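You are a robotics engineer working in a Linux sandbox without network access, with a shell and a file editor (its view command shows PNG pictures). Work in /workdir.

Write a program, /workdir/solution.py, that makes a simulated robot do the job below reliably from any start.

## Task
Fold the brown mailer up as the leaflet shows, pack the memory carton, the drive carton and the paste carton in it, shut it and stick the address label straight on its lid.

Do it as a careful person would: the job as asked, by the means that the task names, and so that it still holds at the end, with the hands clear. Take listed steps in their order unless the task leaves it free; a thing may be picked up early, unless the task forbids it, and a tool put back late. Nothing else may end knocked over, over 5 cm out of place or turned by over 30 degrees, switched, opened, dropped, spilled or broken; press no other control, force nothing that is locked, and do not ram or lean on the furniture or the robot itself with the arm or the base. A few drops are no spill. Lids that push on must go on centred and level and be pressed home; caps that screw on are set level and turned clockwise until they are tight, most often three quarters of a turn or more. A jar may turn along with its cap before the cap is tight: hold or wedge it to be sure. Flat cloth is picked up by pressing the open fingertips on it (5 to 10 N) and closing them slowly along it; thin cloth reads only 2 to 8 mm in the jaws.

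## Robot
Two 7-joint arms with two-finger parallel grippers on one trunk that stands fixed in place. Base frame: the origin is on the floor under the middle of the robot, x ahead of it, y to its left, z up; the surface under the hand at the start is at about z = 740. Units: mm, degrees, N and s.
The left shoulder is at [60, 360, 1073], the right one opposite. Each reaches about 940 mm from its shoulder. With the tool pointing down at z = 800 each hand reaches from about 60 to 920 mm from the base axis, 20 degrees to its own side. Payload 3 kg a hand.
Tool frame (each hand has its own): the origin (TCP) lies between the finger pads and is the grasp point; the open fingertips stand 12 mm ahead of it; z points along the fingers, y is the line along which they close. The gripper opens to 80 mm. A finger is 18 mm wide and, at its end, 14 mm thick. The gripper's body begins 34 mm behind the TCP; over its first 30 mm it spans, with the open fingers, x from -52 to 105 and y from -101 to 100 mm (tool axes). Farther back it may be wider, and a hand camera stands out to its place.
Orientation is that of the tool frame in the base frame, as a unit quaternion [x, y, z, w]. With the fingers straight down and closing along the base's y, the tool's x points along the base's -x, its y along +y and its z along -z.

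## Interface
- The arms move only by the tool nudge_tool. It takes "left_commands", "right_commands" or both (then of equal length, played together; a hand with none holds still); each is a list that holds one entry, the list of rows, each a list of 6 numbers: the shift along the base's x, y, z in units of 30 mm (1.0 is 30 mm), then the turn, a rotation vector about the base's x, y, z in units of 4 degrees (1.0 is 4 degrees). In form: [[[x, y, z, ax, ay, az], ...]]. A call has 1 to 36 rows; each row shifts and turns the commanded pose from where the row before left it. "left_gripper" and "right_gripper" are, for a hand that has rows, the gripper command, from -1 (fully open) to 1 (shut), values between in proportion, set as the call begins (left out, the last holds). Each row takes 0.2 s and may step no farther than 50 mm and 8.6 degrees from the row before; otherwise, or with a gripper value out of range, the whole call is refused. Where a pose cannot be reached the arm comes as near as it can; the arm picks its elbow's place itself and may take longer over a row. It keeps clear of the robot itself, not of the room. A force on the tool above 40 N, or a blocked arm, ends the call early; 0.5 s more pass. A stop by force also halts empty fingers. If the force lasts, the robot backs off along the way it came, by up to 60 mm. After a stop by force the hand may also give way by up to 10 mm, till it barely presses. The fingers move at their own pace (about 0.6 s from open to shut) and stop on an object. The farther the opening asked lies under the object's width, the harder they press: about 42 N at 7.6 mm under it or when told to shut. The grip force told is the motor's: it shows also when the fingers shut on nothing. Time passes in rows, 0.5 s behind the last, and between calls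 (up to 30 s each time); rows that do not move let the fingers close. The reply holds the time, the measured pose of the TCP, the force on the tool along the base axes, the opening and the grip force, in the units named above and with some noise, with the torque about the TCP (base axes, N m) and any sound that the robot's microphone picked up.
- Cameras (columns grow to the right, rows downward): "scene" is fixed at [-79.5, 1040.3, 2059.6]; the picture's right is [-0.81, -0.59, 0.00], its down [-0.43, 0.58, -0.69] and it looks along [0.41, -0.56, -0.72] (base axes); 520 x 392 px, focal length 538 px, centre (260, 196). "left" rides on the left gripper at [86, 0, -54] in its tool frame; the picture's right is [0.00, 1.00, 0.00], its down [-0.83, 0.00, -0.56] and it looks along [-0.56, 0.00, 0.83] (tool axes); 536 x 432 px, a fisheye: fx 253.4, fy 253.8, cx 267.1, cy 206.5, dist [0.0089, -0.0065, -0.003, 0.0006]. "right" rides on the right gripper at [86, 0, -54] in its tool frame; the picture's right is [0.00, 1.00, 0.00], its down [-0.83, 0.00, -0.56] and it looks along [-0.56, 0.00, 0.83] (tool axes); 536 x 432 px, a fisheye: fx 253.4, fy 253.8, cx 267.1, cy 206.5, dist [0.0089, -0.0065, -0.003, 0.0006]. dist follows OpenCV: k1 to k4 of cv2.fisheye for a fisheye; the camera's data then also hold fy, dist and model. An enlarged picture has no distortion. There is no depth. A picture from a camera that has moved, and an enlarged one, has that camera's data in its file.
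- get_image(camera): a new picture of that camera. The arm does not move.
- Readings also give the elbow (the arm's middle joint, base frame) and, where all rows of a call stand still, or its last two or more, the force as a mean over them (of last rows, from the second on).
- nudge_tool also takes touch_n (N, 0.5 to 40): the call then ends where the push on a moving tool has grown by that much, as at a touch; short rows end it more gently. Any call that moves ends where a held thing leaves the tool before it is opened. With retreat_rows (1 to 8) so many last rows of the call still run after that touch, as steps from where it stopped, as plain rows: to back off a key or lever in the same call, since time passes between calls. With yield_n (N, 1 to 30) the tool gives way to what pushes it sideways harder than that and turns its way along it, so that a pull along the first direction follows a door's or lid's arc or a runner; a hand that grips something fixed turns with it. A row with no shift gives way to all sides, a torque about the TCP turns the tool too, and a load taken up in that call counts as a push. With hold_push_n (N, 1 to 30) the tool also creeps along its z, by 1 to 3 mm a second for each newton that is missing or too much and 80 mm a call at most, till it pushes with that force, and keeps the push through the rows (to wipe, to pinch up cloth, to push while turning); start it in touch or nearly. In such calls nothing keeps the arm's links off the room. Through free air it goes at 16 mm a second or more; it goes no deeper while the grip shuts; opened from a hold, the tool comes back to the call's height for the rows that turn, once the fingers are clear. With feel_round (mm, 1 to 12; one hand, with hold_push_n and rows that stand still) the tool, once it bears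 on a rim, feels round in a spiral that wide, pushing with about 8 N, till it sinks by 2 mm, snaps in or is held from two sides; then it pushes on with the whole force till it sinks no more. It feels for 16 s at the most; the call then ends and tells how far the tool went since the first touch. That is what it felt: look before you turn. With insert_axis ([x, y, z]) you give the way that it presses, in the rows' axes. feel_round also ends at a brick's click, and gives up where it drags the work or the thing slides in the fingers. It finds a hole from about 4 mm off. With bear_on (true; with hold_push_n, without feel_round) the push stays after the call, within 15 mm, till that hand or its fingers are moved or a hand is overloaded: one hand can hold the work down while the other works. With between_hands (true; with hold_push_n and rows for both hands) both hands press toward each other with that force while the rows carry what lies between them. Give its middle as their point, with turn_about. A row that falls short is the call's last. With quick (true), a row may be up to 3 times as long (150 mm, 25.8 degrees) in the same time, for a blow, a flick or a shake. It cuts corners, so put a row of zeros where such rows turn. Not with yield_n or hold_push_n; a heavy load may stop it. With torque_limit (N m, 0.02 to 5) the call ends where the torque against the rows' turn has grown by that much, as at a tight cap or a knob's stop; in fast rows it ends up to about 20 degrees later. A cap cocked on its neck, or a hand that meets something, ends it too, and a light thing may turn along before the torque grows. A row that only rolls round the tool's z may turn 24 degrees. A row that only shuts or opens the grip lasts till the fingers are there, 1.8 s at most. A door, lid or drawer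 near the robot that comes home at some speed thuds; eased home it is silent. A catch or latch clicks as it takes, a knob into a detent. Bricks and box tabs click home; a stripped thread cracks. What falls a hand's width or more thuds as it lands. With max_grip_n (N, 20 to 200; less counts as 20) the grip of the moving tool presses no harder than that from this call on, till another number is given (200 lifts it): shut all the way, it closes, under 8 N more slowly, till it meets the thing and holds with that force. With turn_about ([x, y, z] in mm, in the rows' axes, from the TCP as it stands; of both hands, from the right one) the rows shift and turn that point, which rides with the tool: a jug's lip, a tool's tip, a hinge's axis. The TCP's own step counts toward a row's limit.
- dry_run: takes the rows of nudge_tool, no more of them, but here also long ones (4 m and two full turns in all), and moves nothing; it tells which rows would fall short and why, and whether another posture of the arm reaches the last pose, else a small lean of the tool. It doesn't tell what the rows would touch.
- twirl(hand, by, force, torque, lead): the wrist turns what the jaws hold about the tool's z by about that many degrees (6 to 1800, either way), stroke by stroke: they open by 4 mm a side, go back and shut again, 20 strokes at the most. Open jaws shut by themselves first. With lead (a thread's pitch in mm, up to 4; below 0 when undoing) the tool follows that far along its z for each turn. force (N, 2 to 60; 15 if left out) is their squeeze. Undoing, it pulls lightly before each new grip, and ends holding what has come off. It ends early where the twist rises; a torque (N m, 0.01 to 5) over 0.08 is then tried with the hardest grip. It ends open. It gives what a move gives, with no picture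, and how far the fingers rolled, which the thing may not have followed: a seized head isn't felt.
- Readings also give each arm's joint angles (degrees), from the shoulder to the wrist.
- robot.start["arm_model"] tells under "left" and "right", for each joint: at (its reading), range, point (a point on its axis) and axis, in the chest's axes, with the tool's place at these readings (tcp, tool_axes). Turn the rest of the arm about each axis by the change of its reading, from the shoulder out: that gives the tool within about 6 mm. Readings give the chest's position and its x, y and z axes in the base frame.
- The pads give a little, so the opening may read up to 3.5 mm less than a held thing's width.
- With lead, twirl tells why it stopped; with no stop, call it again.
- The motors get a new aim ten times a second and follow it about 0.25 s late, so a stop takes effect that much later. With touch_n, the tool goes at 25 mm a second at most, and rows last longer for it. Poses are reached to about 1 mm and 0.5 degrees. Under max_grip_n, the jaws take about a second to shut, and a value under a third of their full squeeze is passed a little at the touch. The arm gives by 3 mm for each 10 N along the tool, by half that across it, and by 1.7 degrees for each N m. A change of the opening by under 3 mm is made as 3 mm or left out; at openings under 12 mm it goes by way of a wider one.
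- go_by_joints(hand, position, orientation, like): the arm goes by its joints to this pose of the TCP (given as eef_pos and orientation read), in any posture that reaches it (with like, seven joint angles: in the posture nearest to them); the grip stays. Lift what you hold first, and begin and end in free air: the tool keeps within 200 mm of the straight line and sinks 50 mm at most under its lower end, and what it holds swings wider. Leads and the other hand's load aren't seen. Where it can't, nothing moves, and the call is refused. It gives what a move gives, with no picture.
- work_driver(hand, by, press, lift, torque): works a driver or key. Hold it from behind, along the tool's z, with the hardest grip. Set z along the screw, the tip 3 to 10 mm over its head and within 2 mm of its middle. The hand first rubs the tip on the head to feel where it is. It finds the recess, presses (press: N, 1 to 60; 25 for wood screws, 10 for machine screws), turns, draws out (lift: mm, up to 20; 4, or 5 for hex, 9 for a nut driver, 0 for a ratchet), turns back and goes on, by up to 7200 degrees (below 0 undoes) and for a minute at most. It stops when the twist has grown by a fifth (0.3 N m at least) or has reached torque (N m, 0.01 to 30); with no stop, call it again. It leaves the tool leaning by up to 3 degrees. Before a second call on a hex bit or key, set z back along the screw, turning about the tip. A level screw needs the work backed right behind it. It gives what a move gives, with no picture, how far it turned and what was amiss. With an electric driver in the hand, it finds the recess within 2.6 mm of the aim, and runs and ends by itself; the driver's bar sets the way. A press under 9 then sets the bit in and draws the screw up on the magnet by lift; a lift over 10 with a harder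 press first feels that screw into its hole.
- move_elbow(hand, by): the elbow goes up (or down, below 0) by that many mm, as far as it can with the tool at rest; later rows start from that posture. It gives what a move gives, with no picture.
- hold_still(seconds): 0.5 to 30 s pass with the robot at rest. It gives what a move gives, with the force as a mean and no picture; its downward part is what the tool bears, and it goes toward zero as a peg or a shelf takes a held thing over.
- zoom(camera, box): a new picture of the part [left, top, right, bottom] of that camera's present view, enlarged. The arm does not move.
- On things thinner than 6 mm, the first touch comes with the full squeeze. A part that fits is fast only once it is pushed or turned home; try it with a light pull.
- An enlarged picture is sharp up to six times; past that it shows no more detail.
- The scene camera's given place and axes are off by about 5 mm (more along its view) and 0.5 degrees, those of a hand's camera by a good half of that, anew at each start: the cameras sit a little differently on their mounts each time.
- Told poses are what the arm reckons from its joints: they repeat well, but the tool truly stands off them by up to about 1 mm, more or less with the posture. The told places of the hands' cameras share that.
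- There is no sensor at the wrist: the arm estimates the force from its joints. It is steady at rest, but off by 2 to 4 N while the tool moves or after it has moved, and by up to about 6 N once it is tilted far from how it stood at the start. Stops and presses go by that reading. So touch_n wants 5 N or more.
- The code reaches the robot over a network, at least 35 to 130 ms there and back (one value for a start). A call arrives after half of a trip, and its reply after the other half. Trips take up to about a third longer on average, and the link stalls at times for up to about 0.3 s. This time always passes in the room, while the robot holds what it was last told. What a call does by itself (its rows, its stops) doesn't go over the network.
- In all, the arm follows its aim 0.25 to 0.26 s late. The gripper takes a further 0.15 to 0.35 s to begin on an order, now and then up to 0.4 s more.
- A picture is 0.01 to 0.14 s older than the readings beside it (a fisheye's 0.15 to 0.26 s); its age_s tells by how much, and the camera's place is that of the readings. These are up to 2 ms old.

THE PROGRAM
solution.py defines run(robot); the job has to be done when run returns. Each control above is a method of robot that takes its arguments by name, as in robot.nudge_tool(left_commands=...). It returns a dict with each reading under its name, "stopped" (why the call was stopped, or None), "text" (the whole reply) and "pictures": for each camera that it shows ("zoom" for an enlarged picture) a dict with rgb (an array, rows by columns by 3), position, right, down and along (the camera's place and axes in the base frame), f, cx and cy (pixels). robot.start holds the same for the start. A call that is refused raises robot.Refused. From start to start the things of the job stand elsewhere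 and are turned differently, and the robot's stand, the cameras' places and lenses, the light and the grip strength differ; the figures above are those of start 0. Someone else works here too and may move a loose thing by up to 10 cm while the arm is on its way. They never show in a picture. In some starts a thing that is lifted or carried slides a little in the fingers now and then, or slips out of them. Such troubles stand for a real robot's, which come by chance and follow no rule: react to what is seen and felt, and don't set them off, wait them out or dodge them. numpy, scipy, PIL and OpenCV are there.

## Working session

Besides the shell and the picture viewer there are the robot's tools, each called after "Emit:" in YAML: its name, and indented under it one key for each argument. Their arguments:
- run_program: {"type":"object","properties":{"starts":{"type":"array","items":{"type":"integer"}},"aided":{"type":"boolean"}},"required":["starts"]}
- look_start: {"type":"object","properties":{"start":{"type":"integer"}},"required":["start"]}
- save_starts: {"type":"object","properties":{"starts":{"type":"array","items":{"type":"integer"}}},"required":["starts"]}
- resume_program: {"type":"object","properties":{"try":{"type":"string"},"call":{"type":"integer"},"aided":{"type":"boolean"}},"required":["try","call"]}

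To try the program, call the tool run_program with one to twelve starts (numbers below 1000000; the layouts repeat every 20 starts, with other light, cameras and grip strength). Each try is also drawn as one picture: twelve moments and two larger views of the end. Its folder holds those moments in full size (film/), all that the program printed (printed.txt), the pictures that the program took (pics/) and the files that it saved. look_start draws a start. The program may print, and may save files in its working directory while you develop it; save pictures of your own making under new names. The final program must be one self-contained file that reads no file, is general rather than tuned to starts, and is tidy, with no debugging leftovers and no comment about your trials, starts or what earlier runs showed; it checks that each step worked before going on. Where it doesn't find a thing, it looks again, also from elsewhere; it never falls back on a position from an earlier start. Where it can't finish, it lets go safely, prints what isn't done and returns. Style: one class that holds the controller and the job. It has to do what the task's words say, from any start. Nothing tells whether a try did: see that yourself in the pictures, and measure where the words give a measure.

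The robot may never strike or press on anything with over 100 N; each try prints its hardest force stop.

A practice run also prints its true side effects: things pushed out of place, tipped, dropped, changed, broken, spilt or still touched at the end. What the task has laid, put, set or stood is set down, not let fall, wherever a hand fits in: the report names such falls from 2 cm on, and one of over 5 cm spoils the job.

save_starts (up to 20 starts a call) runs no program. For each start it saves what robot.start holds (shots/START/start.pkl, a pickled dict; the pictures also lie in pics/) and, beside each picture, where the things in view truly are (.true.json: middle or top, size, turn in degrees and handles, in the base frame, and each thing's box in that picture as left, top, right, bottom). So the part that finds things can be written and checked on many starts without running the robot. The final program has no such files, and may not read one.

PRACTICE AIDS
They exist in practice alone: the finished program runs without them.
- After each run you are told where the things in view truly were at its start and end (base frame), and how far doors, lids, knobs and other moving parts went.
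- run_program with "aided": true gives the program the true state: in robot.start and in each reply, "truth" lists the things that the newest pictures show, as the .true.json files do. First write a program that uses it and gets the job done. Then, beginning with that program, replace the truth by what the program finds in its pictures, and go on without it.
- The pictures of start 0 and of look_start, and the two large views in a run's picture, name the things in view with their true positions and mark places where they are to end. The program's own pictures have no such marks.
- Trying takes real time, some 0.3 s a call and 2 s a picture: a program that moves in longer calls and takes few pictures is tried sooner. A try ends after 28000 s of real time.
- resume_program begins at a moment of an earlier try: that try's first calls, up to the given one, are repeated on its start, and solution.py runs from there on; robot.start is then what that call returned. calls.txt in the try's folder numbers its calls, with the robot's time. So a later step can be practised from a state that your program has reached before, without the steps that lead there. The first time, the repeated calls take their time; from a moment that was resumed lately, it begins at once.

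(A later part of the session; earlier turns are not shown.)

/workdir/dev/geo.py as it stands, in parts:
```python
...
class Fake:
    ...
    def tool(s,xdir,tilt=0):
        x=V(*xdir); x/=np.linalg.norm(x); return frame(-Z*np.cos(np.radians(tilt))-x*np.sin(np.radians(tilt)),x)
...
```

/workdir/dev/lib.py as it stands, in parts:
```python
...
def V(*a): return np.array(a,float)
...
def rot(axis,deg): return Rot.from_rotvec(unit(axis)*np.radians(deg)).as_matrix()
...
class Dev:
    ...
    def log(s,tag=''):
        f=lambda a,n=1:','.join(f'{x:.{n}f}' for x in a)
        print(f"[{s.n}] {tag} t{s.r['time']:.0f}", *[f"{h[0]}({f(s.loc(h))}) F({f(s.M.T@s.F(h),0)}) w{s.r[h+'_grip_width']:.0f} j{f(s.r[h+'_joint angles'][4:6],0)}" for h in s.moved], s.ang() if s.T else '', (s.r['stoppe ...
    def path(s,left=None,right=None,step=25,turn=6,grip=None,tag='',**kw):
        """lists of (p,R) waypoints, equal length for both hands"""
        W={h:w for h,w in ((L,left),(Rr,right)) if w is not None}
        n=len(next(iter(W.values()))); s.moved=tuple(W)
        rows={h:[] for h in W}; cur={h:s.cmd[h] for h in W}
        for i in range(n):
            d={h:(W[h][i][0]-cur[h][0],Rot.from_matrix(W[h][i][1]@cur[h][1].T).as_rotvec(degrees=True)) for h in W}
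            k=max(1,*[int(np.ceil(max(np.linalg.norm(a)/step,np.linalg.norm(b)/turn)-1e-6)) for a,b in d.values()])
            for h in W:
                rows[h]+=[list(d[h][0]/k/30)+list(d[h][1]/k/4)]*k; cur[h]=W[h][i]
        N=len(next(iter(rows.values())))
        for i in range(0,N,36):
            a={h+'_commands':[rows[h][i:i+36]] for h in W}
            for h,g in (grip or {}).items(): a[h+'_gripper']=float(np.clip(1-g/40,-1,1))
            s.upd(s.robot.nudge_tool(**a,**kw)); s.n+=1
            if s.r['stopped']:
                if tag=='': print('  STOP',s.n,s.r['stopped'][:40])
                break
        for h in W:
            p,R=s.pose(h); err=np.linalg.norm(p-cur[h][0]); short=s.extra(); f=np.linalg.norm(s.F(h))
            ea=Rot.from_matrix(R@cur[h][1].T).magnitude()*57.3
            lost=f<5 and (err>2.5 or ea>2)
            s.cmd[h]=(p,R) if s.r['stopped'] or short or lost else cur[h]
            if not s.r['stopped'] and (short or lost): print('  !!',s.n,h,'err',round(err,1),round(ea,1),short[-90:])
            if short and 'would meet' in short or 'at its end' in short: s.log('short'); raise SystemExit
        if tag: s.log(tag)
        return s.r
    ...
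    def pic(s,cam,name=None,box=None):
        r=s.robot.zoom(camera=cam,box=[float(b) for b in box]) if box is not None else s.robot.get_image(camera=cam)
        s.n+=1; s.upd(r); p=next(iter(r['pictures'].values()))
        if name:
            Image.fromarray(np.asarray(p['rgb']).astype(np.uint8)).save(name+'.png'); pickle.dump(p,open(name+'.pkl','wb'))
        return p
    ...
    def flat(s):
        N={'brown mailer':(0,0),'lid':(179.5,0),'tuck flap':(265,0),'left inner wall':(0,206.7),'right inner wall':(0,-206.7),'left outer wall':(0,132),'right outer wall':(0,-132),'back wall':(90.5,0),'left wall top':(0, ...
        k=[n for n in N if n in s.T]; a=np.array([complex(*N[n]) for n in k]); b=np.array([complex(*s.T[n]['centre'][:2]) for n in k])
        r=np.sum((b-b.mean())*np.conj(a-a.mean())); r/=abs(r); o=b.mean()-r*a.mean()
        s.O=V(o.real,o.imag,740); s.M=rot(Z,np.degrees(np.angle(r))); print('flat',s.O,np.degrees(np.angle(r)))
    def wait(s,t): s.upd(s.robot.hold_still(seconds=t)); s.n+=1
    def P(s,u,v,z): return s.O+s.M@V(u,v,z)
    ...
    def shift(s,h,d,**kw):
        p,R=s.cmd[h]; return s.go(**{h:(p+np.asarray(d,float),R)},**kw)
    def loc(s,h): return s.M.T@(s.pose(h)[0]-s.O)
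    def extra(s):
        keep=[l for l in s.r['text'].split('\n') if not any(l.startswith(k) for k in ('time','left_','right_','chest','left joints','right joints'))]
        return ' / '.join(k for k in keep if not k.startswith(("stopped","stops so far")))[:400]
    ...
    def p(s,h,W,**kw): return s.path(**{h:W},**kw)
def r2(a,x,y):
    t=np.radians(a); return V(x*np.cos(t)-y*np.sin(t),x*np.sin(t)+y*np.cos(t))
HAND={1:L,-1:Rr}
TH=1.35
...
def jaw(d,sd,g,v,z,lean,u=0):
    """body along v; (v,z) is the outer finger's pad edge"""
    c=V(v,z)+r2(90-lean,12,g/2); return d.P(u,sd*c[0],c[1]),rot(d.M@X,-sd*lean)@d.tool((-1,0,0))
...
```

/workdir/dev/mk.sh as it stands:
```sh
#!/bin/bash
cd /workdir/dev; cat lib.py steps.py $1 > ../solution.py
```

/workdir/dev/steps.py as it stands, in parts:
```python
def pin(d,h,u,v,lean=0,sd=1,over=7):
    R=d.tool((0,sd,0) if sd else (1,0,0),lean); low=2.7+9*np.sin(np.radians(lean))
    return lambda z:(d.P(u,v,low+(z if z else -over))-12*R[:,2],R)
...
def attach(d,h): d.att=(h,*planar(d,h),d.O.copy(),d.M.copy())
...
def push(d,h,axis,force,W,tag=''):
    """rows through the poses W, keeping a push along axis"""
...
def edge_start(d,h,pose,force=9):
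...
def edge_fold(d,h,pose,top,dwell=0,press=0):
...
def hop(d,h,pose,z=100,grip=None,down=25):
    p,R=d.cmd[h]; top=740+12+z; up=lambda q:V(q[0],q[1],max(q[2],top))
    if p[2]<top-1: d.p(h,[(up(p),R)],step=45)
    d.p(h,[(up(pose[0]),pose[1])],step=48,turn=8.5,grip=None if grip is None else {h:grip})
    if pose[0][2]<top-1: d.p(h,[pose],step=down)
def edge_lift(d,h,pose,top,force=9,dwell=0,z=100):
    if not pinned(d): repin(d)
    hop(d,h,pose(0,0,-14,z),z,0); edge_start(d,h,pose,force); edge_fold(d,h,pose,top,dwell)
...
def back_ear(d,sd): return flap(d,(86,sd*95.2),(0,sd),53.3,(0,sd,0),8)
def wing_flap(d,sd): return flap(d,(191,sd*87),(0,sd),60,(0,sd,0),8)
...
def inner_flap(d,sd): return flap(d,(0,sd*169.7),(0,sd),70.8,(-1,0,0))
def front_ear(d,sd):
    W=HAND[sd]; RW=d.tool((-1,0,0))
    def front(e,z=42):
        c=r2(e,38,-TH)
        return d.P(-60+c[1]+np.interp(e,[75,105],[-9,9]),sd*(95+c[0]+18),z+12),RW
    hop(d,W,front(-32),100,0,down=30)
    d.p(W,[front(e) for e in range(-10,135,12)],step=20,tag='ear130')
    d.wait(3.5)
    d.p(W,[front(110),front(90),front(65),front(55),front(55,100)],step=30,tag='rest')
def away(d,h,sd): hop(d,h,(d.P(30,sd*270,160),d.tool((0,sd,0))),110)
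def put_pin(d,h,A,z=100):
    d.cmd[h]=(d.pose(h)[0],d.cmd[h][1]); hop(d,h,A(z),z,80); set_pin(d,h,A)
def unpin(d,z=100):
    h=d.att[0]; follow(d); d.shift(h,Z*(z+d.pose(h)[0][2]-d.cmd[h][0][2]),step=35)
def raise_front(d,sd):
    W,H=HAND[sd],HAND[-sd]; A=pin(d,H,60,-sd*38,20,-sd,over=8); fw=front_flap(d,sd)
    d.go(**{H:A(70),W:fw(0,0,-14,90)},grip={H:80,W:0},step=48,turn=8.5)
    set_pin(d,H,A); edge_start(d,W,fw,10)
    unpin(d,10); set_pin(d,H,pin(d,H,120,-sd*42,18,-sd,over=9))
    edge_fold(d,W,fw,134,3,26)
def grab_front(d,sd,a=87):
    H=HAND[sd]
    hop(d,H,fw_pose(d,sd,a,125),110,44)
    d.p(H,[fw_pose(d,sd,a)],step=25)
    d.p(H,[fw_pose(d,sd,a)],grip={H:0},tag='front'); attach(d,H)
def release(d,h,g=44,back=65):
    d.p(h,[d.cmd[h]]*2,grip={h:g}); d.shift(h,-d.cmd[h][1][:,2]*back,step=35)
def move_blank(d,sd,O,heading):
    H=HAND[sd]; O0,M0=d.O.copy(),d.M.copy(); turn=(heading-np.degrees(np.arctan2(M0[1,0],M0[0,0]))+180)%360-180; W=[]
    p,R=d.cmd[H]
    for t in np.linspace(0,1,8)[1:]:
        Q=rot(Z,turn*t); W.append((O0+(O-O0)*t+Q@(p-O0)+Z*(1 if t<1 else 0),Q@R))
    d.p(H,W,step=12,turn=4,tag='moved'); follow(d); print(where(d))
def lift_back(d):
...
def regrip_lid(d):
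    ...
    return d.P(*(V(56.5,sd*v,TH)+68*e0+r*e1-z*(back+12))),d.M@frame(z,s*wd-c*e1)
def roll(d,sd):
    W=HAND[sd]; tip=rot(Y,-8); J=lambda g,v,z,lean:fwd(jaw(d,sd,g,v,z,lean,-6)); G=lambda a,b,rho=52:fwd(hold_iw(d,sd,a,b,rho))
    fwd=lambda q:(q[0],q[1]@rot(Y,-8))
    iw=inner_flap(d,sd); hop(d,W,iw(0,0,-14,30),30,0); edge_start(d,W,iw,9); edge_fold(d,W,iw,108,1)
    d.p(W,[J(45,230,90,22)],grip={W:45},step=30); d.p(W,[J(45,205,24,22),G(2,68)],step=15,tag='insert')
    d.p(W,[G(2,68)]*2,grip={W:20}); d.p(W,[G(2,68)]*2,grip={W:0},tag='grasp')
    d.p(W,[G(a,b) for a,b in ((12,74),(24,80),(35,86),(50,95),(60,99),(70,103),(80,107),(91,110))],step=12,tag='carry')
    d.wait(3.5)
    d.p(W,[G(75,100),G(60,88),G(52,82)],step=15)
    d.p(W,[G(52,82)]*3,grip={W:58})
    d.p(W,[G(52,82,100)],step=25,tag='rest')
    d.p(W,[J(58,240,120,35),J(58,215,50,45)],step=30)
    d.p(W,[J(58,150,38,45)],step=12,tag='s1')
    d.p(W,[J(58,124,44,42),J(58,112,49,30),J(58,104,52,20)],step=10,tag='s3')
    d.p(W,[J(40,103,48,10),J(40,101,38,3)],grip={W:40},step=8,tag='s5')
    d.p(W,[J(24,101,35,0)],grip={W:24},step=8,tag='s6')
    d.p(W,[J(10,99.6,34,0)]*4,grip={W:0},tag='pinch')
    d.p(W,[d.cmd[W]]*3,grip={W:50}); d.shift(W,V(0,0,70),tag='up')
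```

```bash
cd /workdir && for r in 010 011 012 014 015 021 028; do echo == $r; grep -h "WT=\|IW=" runs/${r}_*/printed.txt | cut -c1-150 | head -9; done; grep -n "def run" -A40 runs/015_*/solution.py | cut -c1-200 | tail -32
```

```text
== 010
       BW=-0 FW=0 LBE=0 LFE=-0 L=-0 RBE=0 RFE=-0 RLW=0 ROW=-0 RWT=0 | M [457.0, 1.0, 741.0] -67.0 t0
       BW=0 FW=-0 LBE=0 LFE=-0 L=0 RBE=0 RFE=0 RLW=0 ROW=0 RWT=-0 | M [457.0, 1.0, 741.0] -67.0 t0
       BW=0 FW=0 LBE=0 LFE=0 L=0 RBE=0 RFE=0 RLW=0 ROW=0 RWT=-0 | M [459.0, 2.0, 741.0] -67.0 t0
       BW=1 FW=3 LBE=0 LFE=0 L=0 RBE=0 RFE=0 RLW=0 ROW=0 RWT=-0 | M [460.0, 3.0, 742.0] -67.0 t1
       BW=4 FW=6 LBE=0 LFE=0 L=0 RBE=0 RFE=0 RLW=0 ROW=1 RWT=-0 | M [461.0, 3.0, 746.0] -67.0 t4
       BW=0 FW=30 LBE=0 LFE=0 L=0 RBE=0 RFE=0 RLW=0 ROW=1 RWT=-0 | M [466.0, 5.0, 741.0] -67.0 t0
       BW=0 FW=9 LBE=0 LFE=-0 L=0 RBE=0 RFE=0 RLW=0 ROW=0 RWT=-0 | M [466.0, 4.0, 741.0] -67.0 t0
       BW=0 FW=9 LBE=0 LFE=-0 L=0 RBE=0 RFE=0 RLW=0 ROW=0 RWT=-0 | M [466.0, 4.0, 741.0] -67.0 t0
       BW=0 FW=9 LBE=0 LFE=-0 L=0 RBE=0 RFE=0 RLW=0 ROW=0 RWT=-0 | M [466.0, 4.0, 741.0] -67.0 t0
== 011
       BW=-0 FW=0 LBE=-0 LFE=-0 LIW=1 LLW=-0 LOW=-0 LWT=-1 RFE=-0 ROW=0 | M [428.0, 92.0, 742.0] -80.0 t0
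       BW=-0 FW=0 LBE=-0 LFE=0 LIW=1 LLW=0 LOW=-0 LWT=-1 RFE=0 ROW=0 | M [428.0, 92.0, 742.0] -80.0 t0
       BW=-0 FW=-0 LBE=0 LFE=0 LIW=1 LLW=0 LOW=-0 LWT=-1 RFE=0 ROW=-0 | M [429.0, 93.0, 742.0] -79.0 t0
       BW=-0 FW=4 LBE=0 LFE=0 LIW=1 LLW=0 LOW=-1 LWT=1 RFE=0 ROW=-0 | M [429.0, 93.0, 745.0] -79.0 t1
       BW=-0 FW=6 LBE=0 LFE=0 LIW=4 LLW=0 LOW=-2 LWT=3 RFE=0 ROW=-0 | M [431.0, 94.0, 760.0] -79.0 t6
       BW=-0 FW=7 LBE=0 LFE=0 LIW=4 LLW=0 LOW=-2 LWT=3 RFE=0 ROW=-0 | M [432.0, 94.0, 761.0] -79.0 t6
       BW=-0 FW=7 LBE=0 LFE=0 LIW=4 LLW=0 LOW=-2 LWT=3 RFE=0 ROW=-0 | M [432.0, 94.0, 761.0] -79.0 t6
== 012
       BW=0 FW=0 LIW=-0 LOW=0 LWT=0 RBE=0 RFE=0 RIW=-0 ROW=0 RWT=-0 | M [452.0, 36.0, 741.0] -82.0 t0
       BW=0 FW=0 LFE=0 LIW=-0 LOW=0 LWT=-0 RBE=0 RFE=0 ROW=0 RWT=-0 | M [452.0, 36.0, 741.0] -82.0 t0
       BW=0 FW=0 LIW=5 LOW=1 LWT=5 RBE=0 RFE=0 RIW=-0 ROW=0 RWT=-0 | M [452.0, 36.0, 741.0] -82.0 t0
       BW=0 FW=0 LFE=0 LIW=11 LOW=1 LWT=12 RBE=0 RFE=0 ROW=0 RWT=-0 | M [452.0, 36.0, 741.0] -82.0 t0
       BW=0 FW=0 LFE=0 LIW=15 LOW=5 LWT=16 RBE=0 RFE=0 ROW=0 RWT=-0 | M [452.0, 36.0, 741.0] -82.0 t0
       BW=0 FW=0 LFE=0 LIW=-2 LOW=0 LWT=3 RBE=0 RFE=0 ROW=0 RWT=-0 | M [452.0, 36.0, 741.0] -82.0 t0
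       BW=0 FW=0 LFE=0 LIW=-2 LOW=0 LWT=3 RBE=0 RFE=0 ROW=0 RWT=-0 | M [452.0, 36.0, 741.0] -82.0 t0
       BW=0 FW=0 LFE=0 LIW=-2 LOW=0 LWT=3 RBE=0 RFE=0 ROW=0 RWT=-0 | M [452.0, 36.0, 741.0] -82.0 t0
       BW=0 FW=0 LFE=0 LIW=-2 LOW=0 LWT=3 RBE=0 RFE=0 ROW=0 RWT=-0 | M [452.0, 36.0, 741.0] -82.0 t0
== 014
[3] bear t6 l(-0.0,191.6,14.7) F(-5,3,29) w66 LIW=1 | M [451, 35, 742] -82 t0  
[4] press t8 r(-137.3,64.1,11.0) F(-5,-1,0) w0 LIW=1 | M [452, 35, 742] -82 t0  
[5] a20 t9 r(-134.3,64.0,32.3) F(-5,-1,-2) w0 FW=7 LIW=5 LOW=-5 LWT=4 | M [454, 36, 758] -81 t4  
[6] a45 t11 r(-120.7,63.8,57.1) F(-7,-1,-1) w0 FW=33 LIW=3 LWT=2 | M [459, 36, 757] -80 t5  
[7] a90 t13 r(-73.4,64.1,80.0) F(-3,-2,3) w0 FW=83 LBE=2 LIW=1 LLW=2 LOW=2 LWT=-1 | M [459, 35, 745] -80 t2  
[8] a120 t15 r(-39.0,64.9,72.6) F(-2,-0,2) w0 FW=114 LBE=1 LIW=1 LLW=1 LWT=-1 | M [459, 35, 742] -80 t0  
[9] free t17 r(-34.6,64.2,117.3) F(1,-0,-1) w0 FW=57 LBE=1 LIW=1 LLW=1 LWT=-1 | M [459, 35, 742] -80 t0  
[9] 5s t22 r(-34.7,64.3,117.0) F(1,-0,-1) w0 FW=57 LBE=1 LIW=1 LLW=1 LWT=-1 | M [459, 35, 742] -80 t0  
[11] press t28 r(229.0,-119.6,13.7) F(12,-10,-1) w0 LBE=1 LIW=1 LWT=-1 | M [450, 35, 742] -82 t0  
== 015
[2] fold90 t26 r(-72.3,30.5,70.5) F(-2,1,-0) w0 FW=90 LBE=1 LIW=1 LLW=1 LWT=-1 | M [458, 35, 742] -80 t0  
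[2] dwell10 t37 r(-72.3,30.5,70.5) F(-1,1,-0) w0 FW=90 LBE=1 LIW=1 LLW=1 LWT=-1 | M [458, 35, 742] -80 t0  
[3]    rest t38 r(-120.8,29.9,49.5) F(1,-0,-1) w0 FW=57 LBE=1 LIW=1 LLW=1 LWT=-1 | M [458, 35, 742] -80 t0  
[4] fold115 t40 r(-48.9,30.3,65.9) F(-2,2,1) w0 FW=114 LBE=1 LIW=1 LLW=1 LWT=-1 | M [458, 35, 742] -80 t0  
[4] dwell10 t51 r(-48.8,30.2,65.9) F(-2,2,1) w0 FW=114 LBE=1 LIW=1 LLW=1 LWT=-1 | M [458, 35, 742] -80 t0  
[5]    rest t52 r(-120.4,30.1,49.5) F(0,1,-0) w0 FW=66 LBE=1 LIW=1 LLW=1 LWT=-1 | M [458, 35, 742] -80 t0  
[6] fold115 t54 r(-48.4,30.0,66.0) F(-3,2,-0) w0 FW=114 LBE=1 LIW=1 LLW=1 LWT=-1 | M [458, 35, 742] -80 t0  
[7]    rest t56 r(-121.2,30.2,49.2) F(-1,1,-0) w0 FW=66 LBE=1 LIW=1 LLW=1 LWT=-1 | M [458, 35, 742] -80 t0  
[8] fold140 t58 r(-29.4,30.2,52.7) F(-5,0,5) w0 FW=137 LBE=1 LFE=-2 LIW=1 LLW=1 LWT=-1 RFE=-2 | M [458, 35, 741] -80 t0  
== 021
[1] lean t129 r(-68.6,-65.2,57.3) F(-1,-2,2) w3 FW=77 LFE=75 LIW=4 LOW=47 LWT=34 | M [512, 47, 742] -77 t0  
[3] s3 t135 l(-0.3,80.4,73.8) F(-0,2,-0) w58 FW=77 LFE=97 LIW=18 LOW=89 LWT=74 | M [512, 47, 742] -77 t0  
[4] s5 t136 l(-0.1,80.7,52.2) F(1,2,2) w40 FW=77 LFE=91 LIW=75 LOW=89 LWT=62 | M [512, 47, 741] -77 t0  
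[5] s6 t137 l(0.0,86.7,50.5) F(1,-3,6) w25 FW=77 LFE=89 LIW=100 LOW=89 LWT=56 | M [512, 46, 741] -77 t0  
[6] pinch t138 l(-0.5,94.7,47.3) F(-2,5,6) w8 FW=78 LFE=90 LIW=123 LOW=90 LWT=56 | M [511, 47, 742] -77 t0  
[10] open16 t141 l(-0.9,92.5,48.9) F(-3,-2,4) w17 FW=78 LFE=90 LIW=121 LOW=90 LWT=44 | M [510, 49, 742] -77 t0  
[11] up t142 r(-58.3,-64.3,60.9) F(-9,-0,6) w5 FW=79 LFE=90 LIW=120 LOW=90 LWT=48 | M [515, 51, 743] -75 t1  
[12] pinch t145 l(0.9,96.9,48.1) F(4,6,2) w9 FW=80 LFE=90 LIW=123 LOW=90 LWT=56 | M [516, 51, 743] -75 t1  
[13] open t147 l(1.8,97.3,48.1) F(-1,1,0) w30 FW=89 LFE=90 LIW=108 LOW=89 LWT=58 | M [512, 48, 742] -77 t0  
== 028
[1] relH t140 r(-69.4,-64.0,57.8) F(1,1,-2) w44 FW=78 LFE=90 LIW=123 LOW=90 LWT=56 | M [511, 47, 741] -77 t0  
[2] offH t142 r(-83.9,-65.5,117.9) F(-0,1,-0) w44 FW=79 LFE=90 LIW=123 LOW=90 LWT=56 | M [511, 46, 741] -77 t0  
[3] open13 t143 l(0.5,94.4,45.8) F(1,4,5) w14 FW=79 LFE=90 LIW=122 LOW=90 LWT=48 | M [512, 49, 741] -77 t0  
[4] down28 t144 l(0.8,94.6,42.0) F(-1,3,7) w14 FW=80 LFE=90 LIW=122 LOW=90 LWT=50 | M [512, 49, 741] -77 t0  
[5] down25 t145 l(0.8,93.3,40.3) F(-4,3,13) w14 FW=80 LFE=90 LIW=121 LOW=90 LWT=51 | M [512, 48, 741] -77 t0  
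[6] down22 t146 l(0.9,93.4,40.1) F(-4,2,17) w14 FW=80 LFE=90 LIW=120 LOW=90 LWT=53 | M [512, 48, 742] -77 t0  
[7] down19 t147 l(1.0,93.4,39.9) F(-4,4,25) w14 FW=80 LFE=90 LIW=118 LOW=90 LWT=55 | M [513, 48, 741] -77 t0  
[8] pinch t149 l(1.5,92.9,39.7) F(-4,4,23) w9 FW=81 LFE=90 LIW=122 LOW=90 LWT=58 | M [514, 45, 742] -77 t0  
[10] open t151 l(1.5,92.9,40.0) F(-2,0,2) w40 FW=81 LFE=89 LIW=101 LOW=89 LWT=57 | M [513, 47, 742] -77 t0  
95:def run(robot):
96-    d=Dev(robot); d.mailer(); H,W=L,Rr
97-    RW=d.tool((0,-1,0)); v=30
98-    def pp(a,depth=12):
99-        E=V(0,TH)+(r2(a,69,-TH)-V(0,depth) if a<90 else r2(a,69-depth,-TH))
100-        return d.P(-56.5-E[0]-14,v,E[1]+12),RW
101-    d.p(W,[(d.P(-135,v,110),RW),pp(45)],step=30)
102-    a0=45
103-    def fold(top,dwell,back):
104-        nonlocal a0
105-        d.p(W,[pp(a) for a in np.linspace(a0,top,8)[1:]],step=30,tag=f'fold{top}')
106-        if dwell: d.upd(robot.hold_still(seconds=dwell)); d.log(f'dwell{dwell}')
107-        d.p(W,[pp(a) for a in np.linspace(top,back,6)[1:]],step=30,tag='   rest'); a0=back
108-    fold(90,10,45); fold(115,10,45); fold(115,0,45); fold(140,0,50); fold(170,0,50); fold(170,10,50)
109-    d.upd(robot.hold_still(seconds=20)); d.log('20s')
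```

```bash
cd /workdir && cut -c1-110 runs/015_*/printed.txt; cut -c1-190 runs/053_*/printed.txt | head -40; grep -n "def run" -A25 runs/016_*/solution.py | cut -c1-200 | tail -25
```

```text
[2] fold90 t26 r(-72.3,30.5,70.5) F(-2,1,-0) w0 FW=90 LBE=1 LIW=1 LLW=1 LWT=-1 | M [458, 35, 742] -80 t0  
[2] dwell10 t37 r(-72.3,30.5,70.5) F(-1,1,-0) w0 FW=90 LBE=1 LIW=1 LLW=1 LWT=-1 | M [458, 35, 742] -80 t0  
[3]    rest t38 r(-120.8,29.9,49.5) F(1,-0,-1) w0 FW=57 LBE=1 LIW=1 LLW=1 LWT=-1 | M [458, 35, 742] -80 t0  
[4] fold115 t40 r(-48.9,30.3,65.9) F(-2,2,1) w0 FW=114 LBE=1 LIW=1 LLW=1 LWT=-1 | M [458, 35, 742] -80 t0  
[4] dwell10 t51 r(-48.8,30.2,65.9) F(-2,2,1) w0 FW=114 LBE=1 LIW=1 LLW=1 LWT=-1 | M [458, 35, 742] -80 t0  
[5]    rest t52 r(-120.4,30.1,49.5) F(0,1,-0) w0 FW=66 LBE=1 LIW=1 LLW=1 LWT=-1 | M [458, 35, 742] -80 t0  
[6] fold115 t54 r(-48.4,30.0,66.0) F(-3,2,-0) w0 FW=114 LBE=1 LIW=1 LLW=1 LWT=-1 | M [458, 35, 742] -80 t0  
[7]    rest t56 r(-121.2,30.2,49.2) F(-1,1,-0) w0 FW=66 LBE=1 LIW=1 LLW=1 LWT=-1 | M [458, 35, 742] -80 t0  
[8] fold140 t58 r(-29.4,30.2,52.7) F(-5,0,5) w0 FW=137 LBE=1 LFE=-2 LIW=1 LLW=1 LWT=-1 RFE=-2 | M [458, 35, 74
[9]    rest t59 r(-116.7,30.6,53.2) F(1,1,-1) w0 FW=70 LBE=1 LFE=-1 LIW=1 LLW=1 LWT=-1 RFE=-1 | M [458, 35, 74
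[10] fold170 t62 r(-16.3,32.5,49.2) F(0,0,5) w0 FW=138 LBE=1 LFE=-7 LWT=-1 RFE=-7 | M [476, 41, 741] -78 t0 st
[11]    rest t63 r(-117.2,28.7,49.9) F(1,1,-1) w0 FW=75 LBE=1 LFE=-1 LLW=1 RFE=-1 | M [480, 42, 742] -78 t0  
[12] fold170 t65 r(-13.7,29.5,26.1) F(-1,-2,14) w0 FW=135 LBE=1 LFE=-1 RFE=-1 | M [505, 47, 741] -78 t0  
[12] dwell10 t76 r(-14.0,29.7,25.9) F(-2,-1,12) w0 FW=135 LBE=1 LFE=-1 RFE=-1 | M [505, 47, 741] -78 t0  
[13]    rest t77 r(-117.1,29.0,49.1) F(1,0,-0) w0 FW=77 LBE=1 LFE=-1 LLW=1 RFE=-1 | M [510, 48, 742] -77 t0  
[13] 20s t98 r(-117.0,29.2,49.4) F(0,0,-1) w0 FW=77 LBE=1 LFE=-1 LLW=1 RFE=-1 | M [510, 48, 741] -77 t0  
flat [427.7  92.9 740. ] 10.402880576088176
[4] pin t6 l(60.4,42.6,17.1) F(-0,-2,23) w80 j64,4  | M [428, 92, 741] -80 t0  
dz0.4 e-0.0,0.1 F9 r-1.1
[10] lift t16 r(-117.6,-24.1,58.7) F(-7,-4,3) w0 j-19,21 FW=42 | M [429, 93, 741] -79 t0  
[15] pin t21 l(120.9,46.6,17.1) F(-1,-2,23) w80 j48,11 FW=16 | M [428, 93, 742] -79 t0  
[18] lift2 t27 r(-110.2,-80.0,62.9) F(-6,1,2) w0 j-18,17 BW=6 FW=44 | M [430, 93, 748] -79 t6  
[20] press t33 r(-20.8,-82.7,39.7) F(-12,-3,18) w0 j-14,14 FW=147 RFE=-22 | M [432, 92, 741] -77 t0  
[22] free t38 r(-110.8,-81.2,90.8) F(0,0,0) w0 j-11,18 FW=87 RFE=-13 | M [432, 92, 742] -77 t0  
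[27] front t44 r(-61.3,-65.5,59.4) F(-0,-1,2) w3 j1,3 FW=86 RFE=-13 | M [431, 91, 742] -78 t0  
[28] moved t46 r(-29.0,-79.5,59.9) F(-0,1,0) w3 j4,2 FW=86 LFE=-13 RFE=-13 | M [479, 73, 742] -90 t0  
est 479.9 75.6 -89.8
[31] ear130 t52 l(-31.1,89.7,54.8) F(-1,2,-1) w0 j6,15 FW=86 LFE=137 RFE=-13 | M [480, 72, 742] -90 t0  
[33] rest t58 l(-46.7,131.0,111.7) F(-1,-0,-2) w0 j1,22 FW=86 LFE=78 RFE=-13 | M [480, 73, 742] -90 t0  
[41] front t69 l(-60.4,66.3,58.1) F(-1,0,-2) w3 j72,8 FW=86 LFE=78 RFE=-13 | M [480, 73, 742] -90 t0  
[44] ear130 t76 r(-28.4,-101.7,56.4) F(4,-32,12) w0 j-16,23 FW=87 LFE=78 RFE=83 | M [488, 96, 742] -81 t0  
[46] rest t81 r(-47.7,-131.2,112.3) F(-1,0,1) w0 j-10,27 FW=86 LFE=78 RFE=47 | M [480, 76, 742] -90 t0  
[54] pin t94 r(100.7,-60.4,15.6) F(-0,-0,22) w80 j-26,26 FW=86 RFE=47 | M [480, 76, 742] -90 t0  
dz0.5 e0.1,-0.4 F9 r0.5
[61] lift t106 l(86.4,142.0,50.1) F(-1,7,4) w0 j8,23 LBE=45 | M [480, 75, 742] -90 t0  
[65] lift2 t112 l(86.3,128.6,52.6) F(-0,2,-0) w0 j8,23 LBE=65 LFE=78 | M [480, 75, 742] -90 t0  
[66] arc t114 l(85.7,78.7,45.5) F(0,1,1) w0 j16,21 LBE=132 LFE=78 | M [480, 75, 742] -90 t0  
[68] free t120 l(85.7,140.1,74.7) F(-1,-0,-0) w0 j9,25 LBE=75 | M [480, 75, 742] -90 t0  
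[76] pin t130 l(135.6,59.2,16.1) F(-3,-1,23) w80 j18,23 LBE=75 LFE=78 | M [480, 75, 742] -90 t0  
dz0.1 e0.4,0.4 F10 r-0.5
[83] lift t141 r(86.4,-140.4,50.5) F(2,-6,5) w0 j-32,34 LBE=75 RBE=46 RFE=47 | M [481, 77, 742] -90 t0  
[87] lift2 t148 r(85.9,-124.5,50.2) F(0,-1,-0) w0 j-31,33 LBE=75 RBE=68 RFE=47 | M [481, 77, 742] -90 t0  
[88] arc t150 r(86.3,-77.8,45.4) F(1,-1,2) w0 j-29,29 LBE=75 RBE=131 RFE=47 | M [481, 77, 742] -90 t0  
[90] free t156 r(87.0,-138.3,75.9) F(-0,2,0) w0 j-28,33 LBE=75 RBE=74 RFE=47 | M [481, 77, 742] -90 t0  
dz0.0 e0.4,0.1 F9 r-0.4
[98] lift t168 r(192.4,-136.5,54.9) F(-3,-8,6) w0 j-29,45 LBE=75 LFE=78 RBE=74 RLW=45 | M [481, 76, 742] -89 t0  
[102] lift2 t174 r(190.8,-118.9,56.0) F(0,-2,1) w0 j-28,44 LBE=75 LFE=78 RBE=74 RLW=68 | M [481, 76, 742] -89 t0  
[103] arc t176 r(190.6,-86.3,61.2) F(2,-2,2) w0 j-25,41 LBE=75 LFE=78 RBE=74 RLW=104 | M [481, 76, 742] -89 t0  
[105] free t180 r(190.5,-145.1,73.4) F(2,0,1) w0 j-27,45 LBE=75 LFE=78 RBE=74 RLW=57 | M [481, 76, 742] -89 t0  
[110] pin t186 l(-0.2,200.9,15.6) F(-2,1,25) w80 j23,8 LBE=75 LFE=78 RBE=74 RLW=57 | M [480, 76, 742] -89 t0  
[115] grasp t194 r(190.6,-110.2,43.6) F(-1,1,1) w3 j14,26 LBE=75 LFE=78 RBE=74 RLW=61 | M [480, 76, 742] -89 t0  
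[116] carry t199 r(48.4,-136.6,136.2) F(2,-4,2) w3 j23,22 LBE=75 LFE=78 L=9 RBE=74 RFE=47 | M [477, 76, 742] -90 t0  
[120] corner t207 r(44.5,-85.4,170.2) F(1,-2,3) w0 j28,1 BW=37 LBE=75 LFE=78 RBE=74 RFE=47 RLW=30 | M [477, 76, 742] -90 t0  
[121] seated t208 r(44.3,-85.4,167.6) F(1,-0,1) w0 j28,1 BW=37 LBE=75 LFE=78 RBE=74 RFE=47 RLW=30 | M [477, 76, 742] -90 t0  
[122] unpinned t209 l(-2.0,201.9,56.5) F(-1,0,-2) w80 j20,14 BW=37 LBE=75 LFE=78 RBE=74 RFE=47 RLW=30 | M [477, 76, 742] -90 t0  
dz0.4 e1.2,0.8 F1 r-10.1
102-    d=Dev(robot); d.mailer(); sd=1; W,H=HAND[sd],HAND[-sd]
103-    RW=d.tool((-1,0,0))
104-    d.go(**{W:(d.P(0,192,110),d.cmd[W][1]),H:(d.P(-110,0,130),d.cmd[H][1])},step=40)
105-    d.go(**{W:(d.P(-95,150,120),RW),H:fw_pose(d,-sd,77,110)},grip={H:40,W:0},step=45,turn=8)
106-    d.p(H,[fw_pose(d,-sd,77)],step=20)
107-    d.p(H,[fw_pose(d,-sd,77)]*4,grip={H:0},tag='grasp')
108-    d.p(H,[fw_pose(d,-sd,a) for a in (83,90)],tag='upright')
109-    def ear(e,z=45,rho=30):
110-        t=np.radians(e); o=TH+9*abs(np.cos(t))+15*abs(np.sin(t))
111-        return d.P(-56.5+rho*np.sin(t)-o*np.cos(t),sd*(95+rho*np.cos(t)+o*np.sin(t)),z+12),RW
112-    d.p(W,[ear(-20,100),ear(-20)],step=30)
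113-    d.p(W,[ear(e) for e in range(0,131,13)],step=20,tag='ear130')
114-    d.upd(robot.hold_still(seconds=5))
115-    d.p(W,[ear(110),ear(90),ear(60),ear(50),ear(50,100)],step=30,tag='rest')
116-    tcp=lambda E,g,u=0:(d.P(u,sd*(E[0]+14+g/2),E[1]+12),RW)
117-    d.p(W,[tcp(V(248,100),0),tcp(V(248,5),0)],step=40)
118-    arc=lambda a,r:tcp(V(169.7,TH)+r2(a,r,-TH)-V(0,.2*(a==0)),0)
119-    d.p(W,[arc(0,77),arc(0,67)],step=4,tag='press')
120-    d.p(W,[arc(a,67.5) for a in range(5,81,5)],step=8,tag='lift80')
121-    d.p(W,[arc(80,85),arc(45,95)],step=20,tag='free')
122-    d.p(W,[tcp(V(246,60),80),tcp(V(246,12),80)],grip={W:80},step=20)
123-    for A in (((5,25),(20,32),(32,42),(45,50)),((60,56),(75,62),(90,70)),((90,80),(90,90))):
124-        d.p(W,[tcp(chain_edge(a,rel,15),80) for a,rel in A],step=15,tag=f'roll{A[-1]}')
125-    d.scene_zoom(d.P(-20,70,50),130,'a0')
126-    d.p(W,[(d.P(0,sd*94.6,70),RW)],step=8,tag='down1')
```

```bash
cd /workdir && cat >> dev/steps.py <<'EOF'
def ear_pose(d,sd,e,g,z=40):
    c=r2(e,38,-TH); R=d.tool((0,sd,0),12)
    return d.P(-59.5+c[1]+np.interp(e,[75,105],[-18,0])-g/2,sd*(95+c[0]+9),z)-12*R[:,2],R
def ear_nip(d,sd,g):
    R=rot(d.M@Y,-3)@d.tool((0,sd,0),12); return d.P(-60+g/2-1.3,sd*69,40)-12*R[:,2],R
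EOF
cat > dev/e29.py <<'EOF'
def run(robot):
    d=Dev(robot); d.O=V(480.3,75.5,740); d.M=rot(Z,0.2); attach(d,L); sd=-1; W=Rr
    hop(d,W,ear_pose(d,sd,-32,50),100,50,down=30)
    d.p(W,[ear_pose(d,sd,e,50) for e in range(-10,125,12)],step=20,tag='ear122')
    for g in (26,20,15,10):
        d.p(W,[ear_nip(d,sd,g)]*3,grip={W:g},step=8,tag=f'nip{g}'); print('   finger',d.r['right_finger_force'])
        d.wait(3); d.log('dwell')
        d.p(W,[ear_pose(d,sd,122,50),ear_pose(d,sd,100,50),ear_pose(d,sd,75,50)],grip={W:50},step=15,tag='rest')
        if g>10: d.p(W,[ear_pose(d,sd,e,50) for e in (90,105,122)],step=20)
    d.pic(W,'a')
EOF
dev/mk.sh e29.py
```

```text
(no output)
```

Emit:
resume_program:
  try: "053_start11"
  call: 43
  aided: true

```text
start 11: the program ran to its end; ended at 112 s after 20 calls; force stops 0; side effects: parcel front is still touched; picture: runs/059_start11/film.png
truly, at the start (base frame, mm): brown mailer middle [428.0, 93.0, 741.0], turned -80.0 degrees; memory carton middle [384.0, -212.0, 748.0], turned 17.0 degrees; brown mailer inside top [431.0, 93.0, 743.0], turned -80.0 degrees; drive carton middle [577.0, -258.0, 748.0], turned 14.0 degrees; paste carton middle [723.0, -181.0, 748.0], turned 47.0 degrees; address label middle [685.0, 341.0, 815.0], turned -119.0 degrees; brown mailer left back ear middle [493.0, 227.0, 741.0], turned to 0.0 degrees (shut 90.0, open 0.0); brown mailer back wall middle [517.0, 109.0, 741.0], turned to -0.0 degrees (shut 90.0, open 0.0); brown mailer left outer wall middle [404.0, 223.0, 741.0], turned to -0.0 degrees (shut 90.0, open 0.0); brown mailer left lid wing middle [584.0, 235.0, 741.0], turned to 0.0 degrees (shut 90.0, open 0.0); brown mailer lid middle [604.0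, 125.0, 741.0], turned to -0.0 degrees (shut 90.0, open 0.0); brown mailer left wall top middle [397.0, 260.0, 741.0], turned to 0.0 degrees (shut 90.0, open 0.0); brown mailer left inner wall middle [390.0, 296.0, 741.0], turned to 0.0 degrees (shut 90.0, open 0.0); brown mailer left front ear middle [318.0, 194.0, 741.0], turned to -0.0 degrees (shut 90.0, open 0.0); brown mailer front wall middle [339.0, 76.0, 741.0], turned to 0.0 degrees (shut 90.0, open 0.0); brown mailer right back ear middle [537.0, -9.0, 741.0], turned to 0.0 degrees (shut 90.0, open 0.0)
truly, at the end (base frame, mm): brown mailer middle [480.0, 73.0, 742.0], turned -90.0 degrees; memory carton middle [384.0, -212.0, 748.0], turned 17.0 degrees; drive carton middle [577.0, -258.0, 748.0], turned 14.0 degrees; paste carton middle [723.0, -181.0, 748.0], turned 47.0 degrees; address label middle [685.0, 341.0, 815.0], turned -119.0 degrees; brown mailer right front ear middle [446.0, -17.0, 776.0], turned to 100.5 degrees (shut 90.0, open 0.0); brown mailer left front ear middle [445.0, 173.0, 776.0], turned to 78.4 degrees (shut 90.0, open 0.0); brown mailer front wall middle [421.0, 73.0, 775.0], turned to 85.8 degrees (shut 90.0, open 0.0); brown mailer right outer wall middle [481.0, -59.0, 742.0], turned to 0.1 degrees (shut 90.0, open 0.0); brown mailer right wall top middle [481.0, -97.0, 742.0], turned to -0.0 degrees (shut 90.0, open 0.0); brown mailer left outer wall middle [480.0, 206.0, 742.0], turned to 0.1 degrees (shut 90.0, open 0.0); brown mailer right inner wall middle [481.0, -133.0, 742.0], turned to -0.0 degrees (shut 90.0, open 0.0); brown mailer left wall top middle [479.0, 243.0, 742.0], turned to -0.0 degrees (shut 90.0, open 0.0); brown mailer left inner wall middle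 [479.0, 280.0, 742.0], turned to -0.0 degrees (shut 90.0, open 0.0); brown mailer right back ear middle [570.0, -46.0, 742.0], turned to 0.2 degrees (shut 90.0, open 0.0); brown mailer left back ear middle [569.0, 194.0, 742.0], turned to 0.1 degrees (shut 90.0, open 0.0)
truly, parts that move: brown mailer left back ear turns from 90 (shut) to 0 (open) degrees: 0 at the start, 0 to 0.1 on the way, 0.1 at the end; brown mailer back wall turns from 90 (shut) to 0 (open) degrees: -0 at the start, -0 to 0.1 on the way, 0 at the end; brown mailer left outer wall turns from 90 (shut) to 0 (open) degrees: -0 at the start, -0 to 0.1 on the way, 0.1 at the end; brown mailer left lid wing turns from 90 (shut) to 0 (open) degrees: 0 at the start, 0 to 0 on the way, 0 at the end; brown mailer lid turns from 90 (shut) to 0 (open) degrees: -0 at the start, -0 to -0 on the way, -0 at the end; brown mailer left wall top turns from 90 (shut) to 0 (open) degrees: 0 at the start, 0 to 0 on the way, -0 at the end; brown mailer left inner wall turns from 90 (shut) to 0 (open) degrees: 0 at the start, 0 to 0 on the way, -0 at the end; brown mailer left front ear turns from 90 (shut) to 0 (open) degrees: -0 at the start, -0 to 78.4 on the way, 78.4 at the end
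[4] ear122 t80 r(-51.1,-88.2,51.3) F(2,-0,1) w50 j-2,10 FW=86 LFE=78 RFE=124 | M [480, 74, 742] -90 t0  
[5] nip26 t82 r(-48.5,-72.1,51.0) F(0,-1,-0) w26 j-4,7 FW=86 LFE=78 RFE=149 | M [480, 74, 742] -90 t0  
   finger 1.3
[6] dwell t86 r(-48.5,-72.1,51.0) F(0,-2,-0) w26 j-4,7 FW=86 LFE=78 RFE=149 | M [480, 74, 742] -90 t0  
[7] rest t88 r(-66.0,-118.5,51.4) F(1,2,0) w50 j2,6 FW=86 LFE=78 RFE=86 | M [480, 73, 742] -90 t0  
[9] nip20 t90 r(-51.6,-72.3,51.2) F(2,-0,2) w20 j-2,6 FW=86 LFE=78 RFE=156 | M [480, 74, 742] -90 t0  
   finger 0.6
[10] dwell t94 r(-51.5,-72.3,51.2) F(2,-0,2) w20 j-2,6 FW=86 LFE=78 RFE=156 | M [480, 74, 742] -90 t0  
[11] rest t95 r(-66.2,-118.8,51.8) F(0,1,2) w50 j1,6 FW=86 LFE=78 RFE=92 | M [480, 73, 742] -90 t0  
[13] nip15 t98 r(-53.9,-72.4,51.5) F(-0,-2,0) w13 j-3,6 FW=86 LFE=78 RFE=164 | M [481, 74, 742] -89 t0  
   finger 0.9
[14] dwell t102 r(-53.9,-72.5,51.5) F(-0,-1,0) w14 j-3,6 FW=86 LFE=78 RFE=164 | M [481, 74, 742] -89 t0  
[15] rest t103 r(-65.6,-118.7,51.5) F(1,2,2) w50 j0,6 FW=86 LFE=78 RFE=97 | M [480, 73, 742] -90 t0  
[17] nip10 t106 r(-57.0,-72.6,51.1) F(0,-1,2) w8 j-3,6 FW=86 LFE=78 RFE=172 | M [481, 74, 742] -89 t0  
   finger 6.0
[18] dwell t110 r(-56.7,-72.8,51.2) F(0,-2,2) w10 j-3,6 FW=86 LFE=78 RFE=169 | M [480, 73, 742] -90 t0  
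[19] rest t112 r(-65.1,-119.2,51.7) F(1,1,0) w50 j-1,6 FW=86 LFE=78 RFE=100 | M [480, 73, 742] -90 t0
```

```bash
cd /workdir && python - <<'EOF'
import re
s=open('dev/steps.py').read()
a=s.index('def front_ear(d,sd):'); b=s.index('def away(')
s=s[:a]+'''def front_ear(d,sd):
    W=HAND[sd]
    hop(d,W,ear_pose(d,sd,-32,50),100,50,down=30)
    d.p(W,[ear_pose(d,sd,e,50) for e in range(-10,125,12)],step=20)
    d.p(W,[ear_nip(d,sd,20)]*3,grip={W:20},step=8,tag='nip')
    d.wait(3)
    d.p(W,[ear_pose(d,sd,122,50),ear_pose(d,sd,100,50),ear_pose(d,sd,85,50),ear_pose(d,sd,85,50,90)],grip={W:50},step=20,tag='rest')
'''+s[b:]
a=s.index('def roll(d,sd):'); b=s.index('def ear_pose(')
s=s[:a]+'''def nod(q): return q[0],q[1]@rot(Y,-8)
def grip_iw(d,sd,a,b,rho=52):
    c=V(98,TH)+r2(a,68.3,0)+r2(a+(b-a)*.25,6.8,0)+r2(b,rho,0)
    return nod((d.P(0,sd*c[0],c[1]),rot(d.M@X,-sd*(90-b))@d.tool((-1,0,0))))
def lift_side(d,sd):
    W=HAND[sd]; J=lambda g,v,z,lean:nod(jaw(d,sd,g,v,z,lean,-6)); G=lambda a,b,rho=52:grip_iw(d,sd,a,b,rho)
    iw=inner_flap(d,sd); hop(d,W,iw(0,0,-14,30),30,0); edge_start(d,W,iw,8); edge_fold(d,W,iw,112,1)
    d.p(W,[J(45,230,90,22)],grip={W:45},step=30); d.p(W,[J(45,205,24,22),G(2,66)],step=15,tag='insert')
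    d.p(W,[G(2,66)]*2,grip={W:20}); d.p(W,[G(2,66)]*2,grip={W:0},tag='grasp')
    d.p(W,[G(a,b) for a,b in ((12,74),(24,82),(35,90),(50,99))],step=12,tag='carry50')
    d.p(W,[G(a,b) for a,b in ((60,104),(70,109),(80,113),(90,116))],step=12,tag='carry')
    d.wait(3.5)
    d.p(W,[G(75,108),G(60,100),G(50,95)],step=15)
    d.p(W,[G(50,95)]*3,grip={W:58})
    d.p(W,[G(50,95,100)],step=25,tag='rest')
def straddle(d,sd):
    W=HAND[sd]; J=lambda g,v,z,lean:nod(jaw(d,sd,g,v,z,lean,-6))
    d.p(W,[J(58,240,120,35),J(58,215,50,45)],step=30)
    d.p(W,[J(58,150,38,45)],step=12,tag='s1')
    d.p(W,[J(58,124,44,42),J(58,110,50,34)],step=10,tag='s2')
    d.p(W,[J(58,100,55,25),J(58,98.5,52,12)],step=8,tag='s3')
    d.p(W,[J(40,98.5,46,5),J(40,98.5,37,0)],grip={W:40},step=8,tag='s5')
    d.p(W,[J(24,99,34,0)],grip={W:24},step=8,tag='s6')
    d.p(W,[J(9,99.4,33,0)]*4,grip={W:0},tag='pinch'); print(d.extra())
def palm(d,sd):
    W=HAND[sd]; J=lambda g,v,z,lean:nod(jaw(d,sd,g,v,z,lean,-6))
    d.p(W,[J(30,99.4,32,0)]*3,grip={W:30},step=4,tag='open30')
    push(d,W,-Z,18,[d.cmd[W]]*12,'palm')
    z=d.loc(W)[2]-12
    d.p(W,[J(30,99.4,z+2,0)],step=4,tag='ease')
    d.p(W,[J(9,99.4,z+3,0)]*4,grip={W:0},step=4,tag='pinch2'); print(d.extra())
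'''+s[b:]
open('dev/steps.py','w').write(s)
s=open('dev/lib.py').read()
s=s.replace("if tag=='': print('  STOP',s.n,s.r['stopped'][:40])","print('  STOP',s.n,s.r['stopped'][:200])")
open('dev/lib.py','w').write(s)
EOF
sed -i 's/push(d,W,-Z,6,\[d.cmd\[W\]\]\*8,.seated.)/push(d,W,-Z,9,[d.cmd[W]]*8,"seated")/' dev/steps.py
cat > dev/e30.py <<'EOF'
def run(robot):
    d=Dev(robot); d.flat()
    raise_front(d,-1)
    unpin(d); grab_front(d,-1,86); move_blank(d,-1,V(480,75,740),0)
    front_ear(d,1); release(d,Rr); away(d,Rr,-1)
    grab_front(d,1,86); front_ear(d,-1); release(d,L); away(d,L,1)
    put_pin(d,Rr,pin(d,Rr,100,-58,10,-1,over=10))
    edge_lift(d,L,back_ear(d,1),150,dwell=3)
    unpin(d); away(d,Rr,-1)
    put_pin(d,L,pin(d,L,135,58,10,1,over=10))
    edge_lift(d,Rr,back_ear(d,-1),150,dwell=3)
    edge_lift(d,Rr,wing_flap(d,-1),105,dwell=2)
    lift_back(d); regrip_lid(d)
    lift_side(d,1); print('CALL',d.n); straddle(d,1); palm(d,1)
    W=L; d.p(W,[d.cmd[W]]*3,grip={W:40}); d.shift(W,V(0,0,70),tag='up'); d.pic(W,'a'); d.log('look')
EOF
dev/mk.sh e30.py
```

```text
(no output)
```

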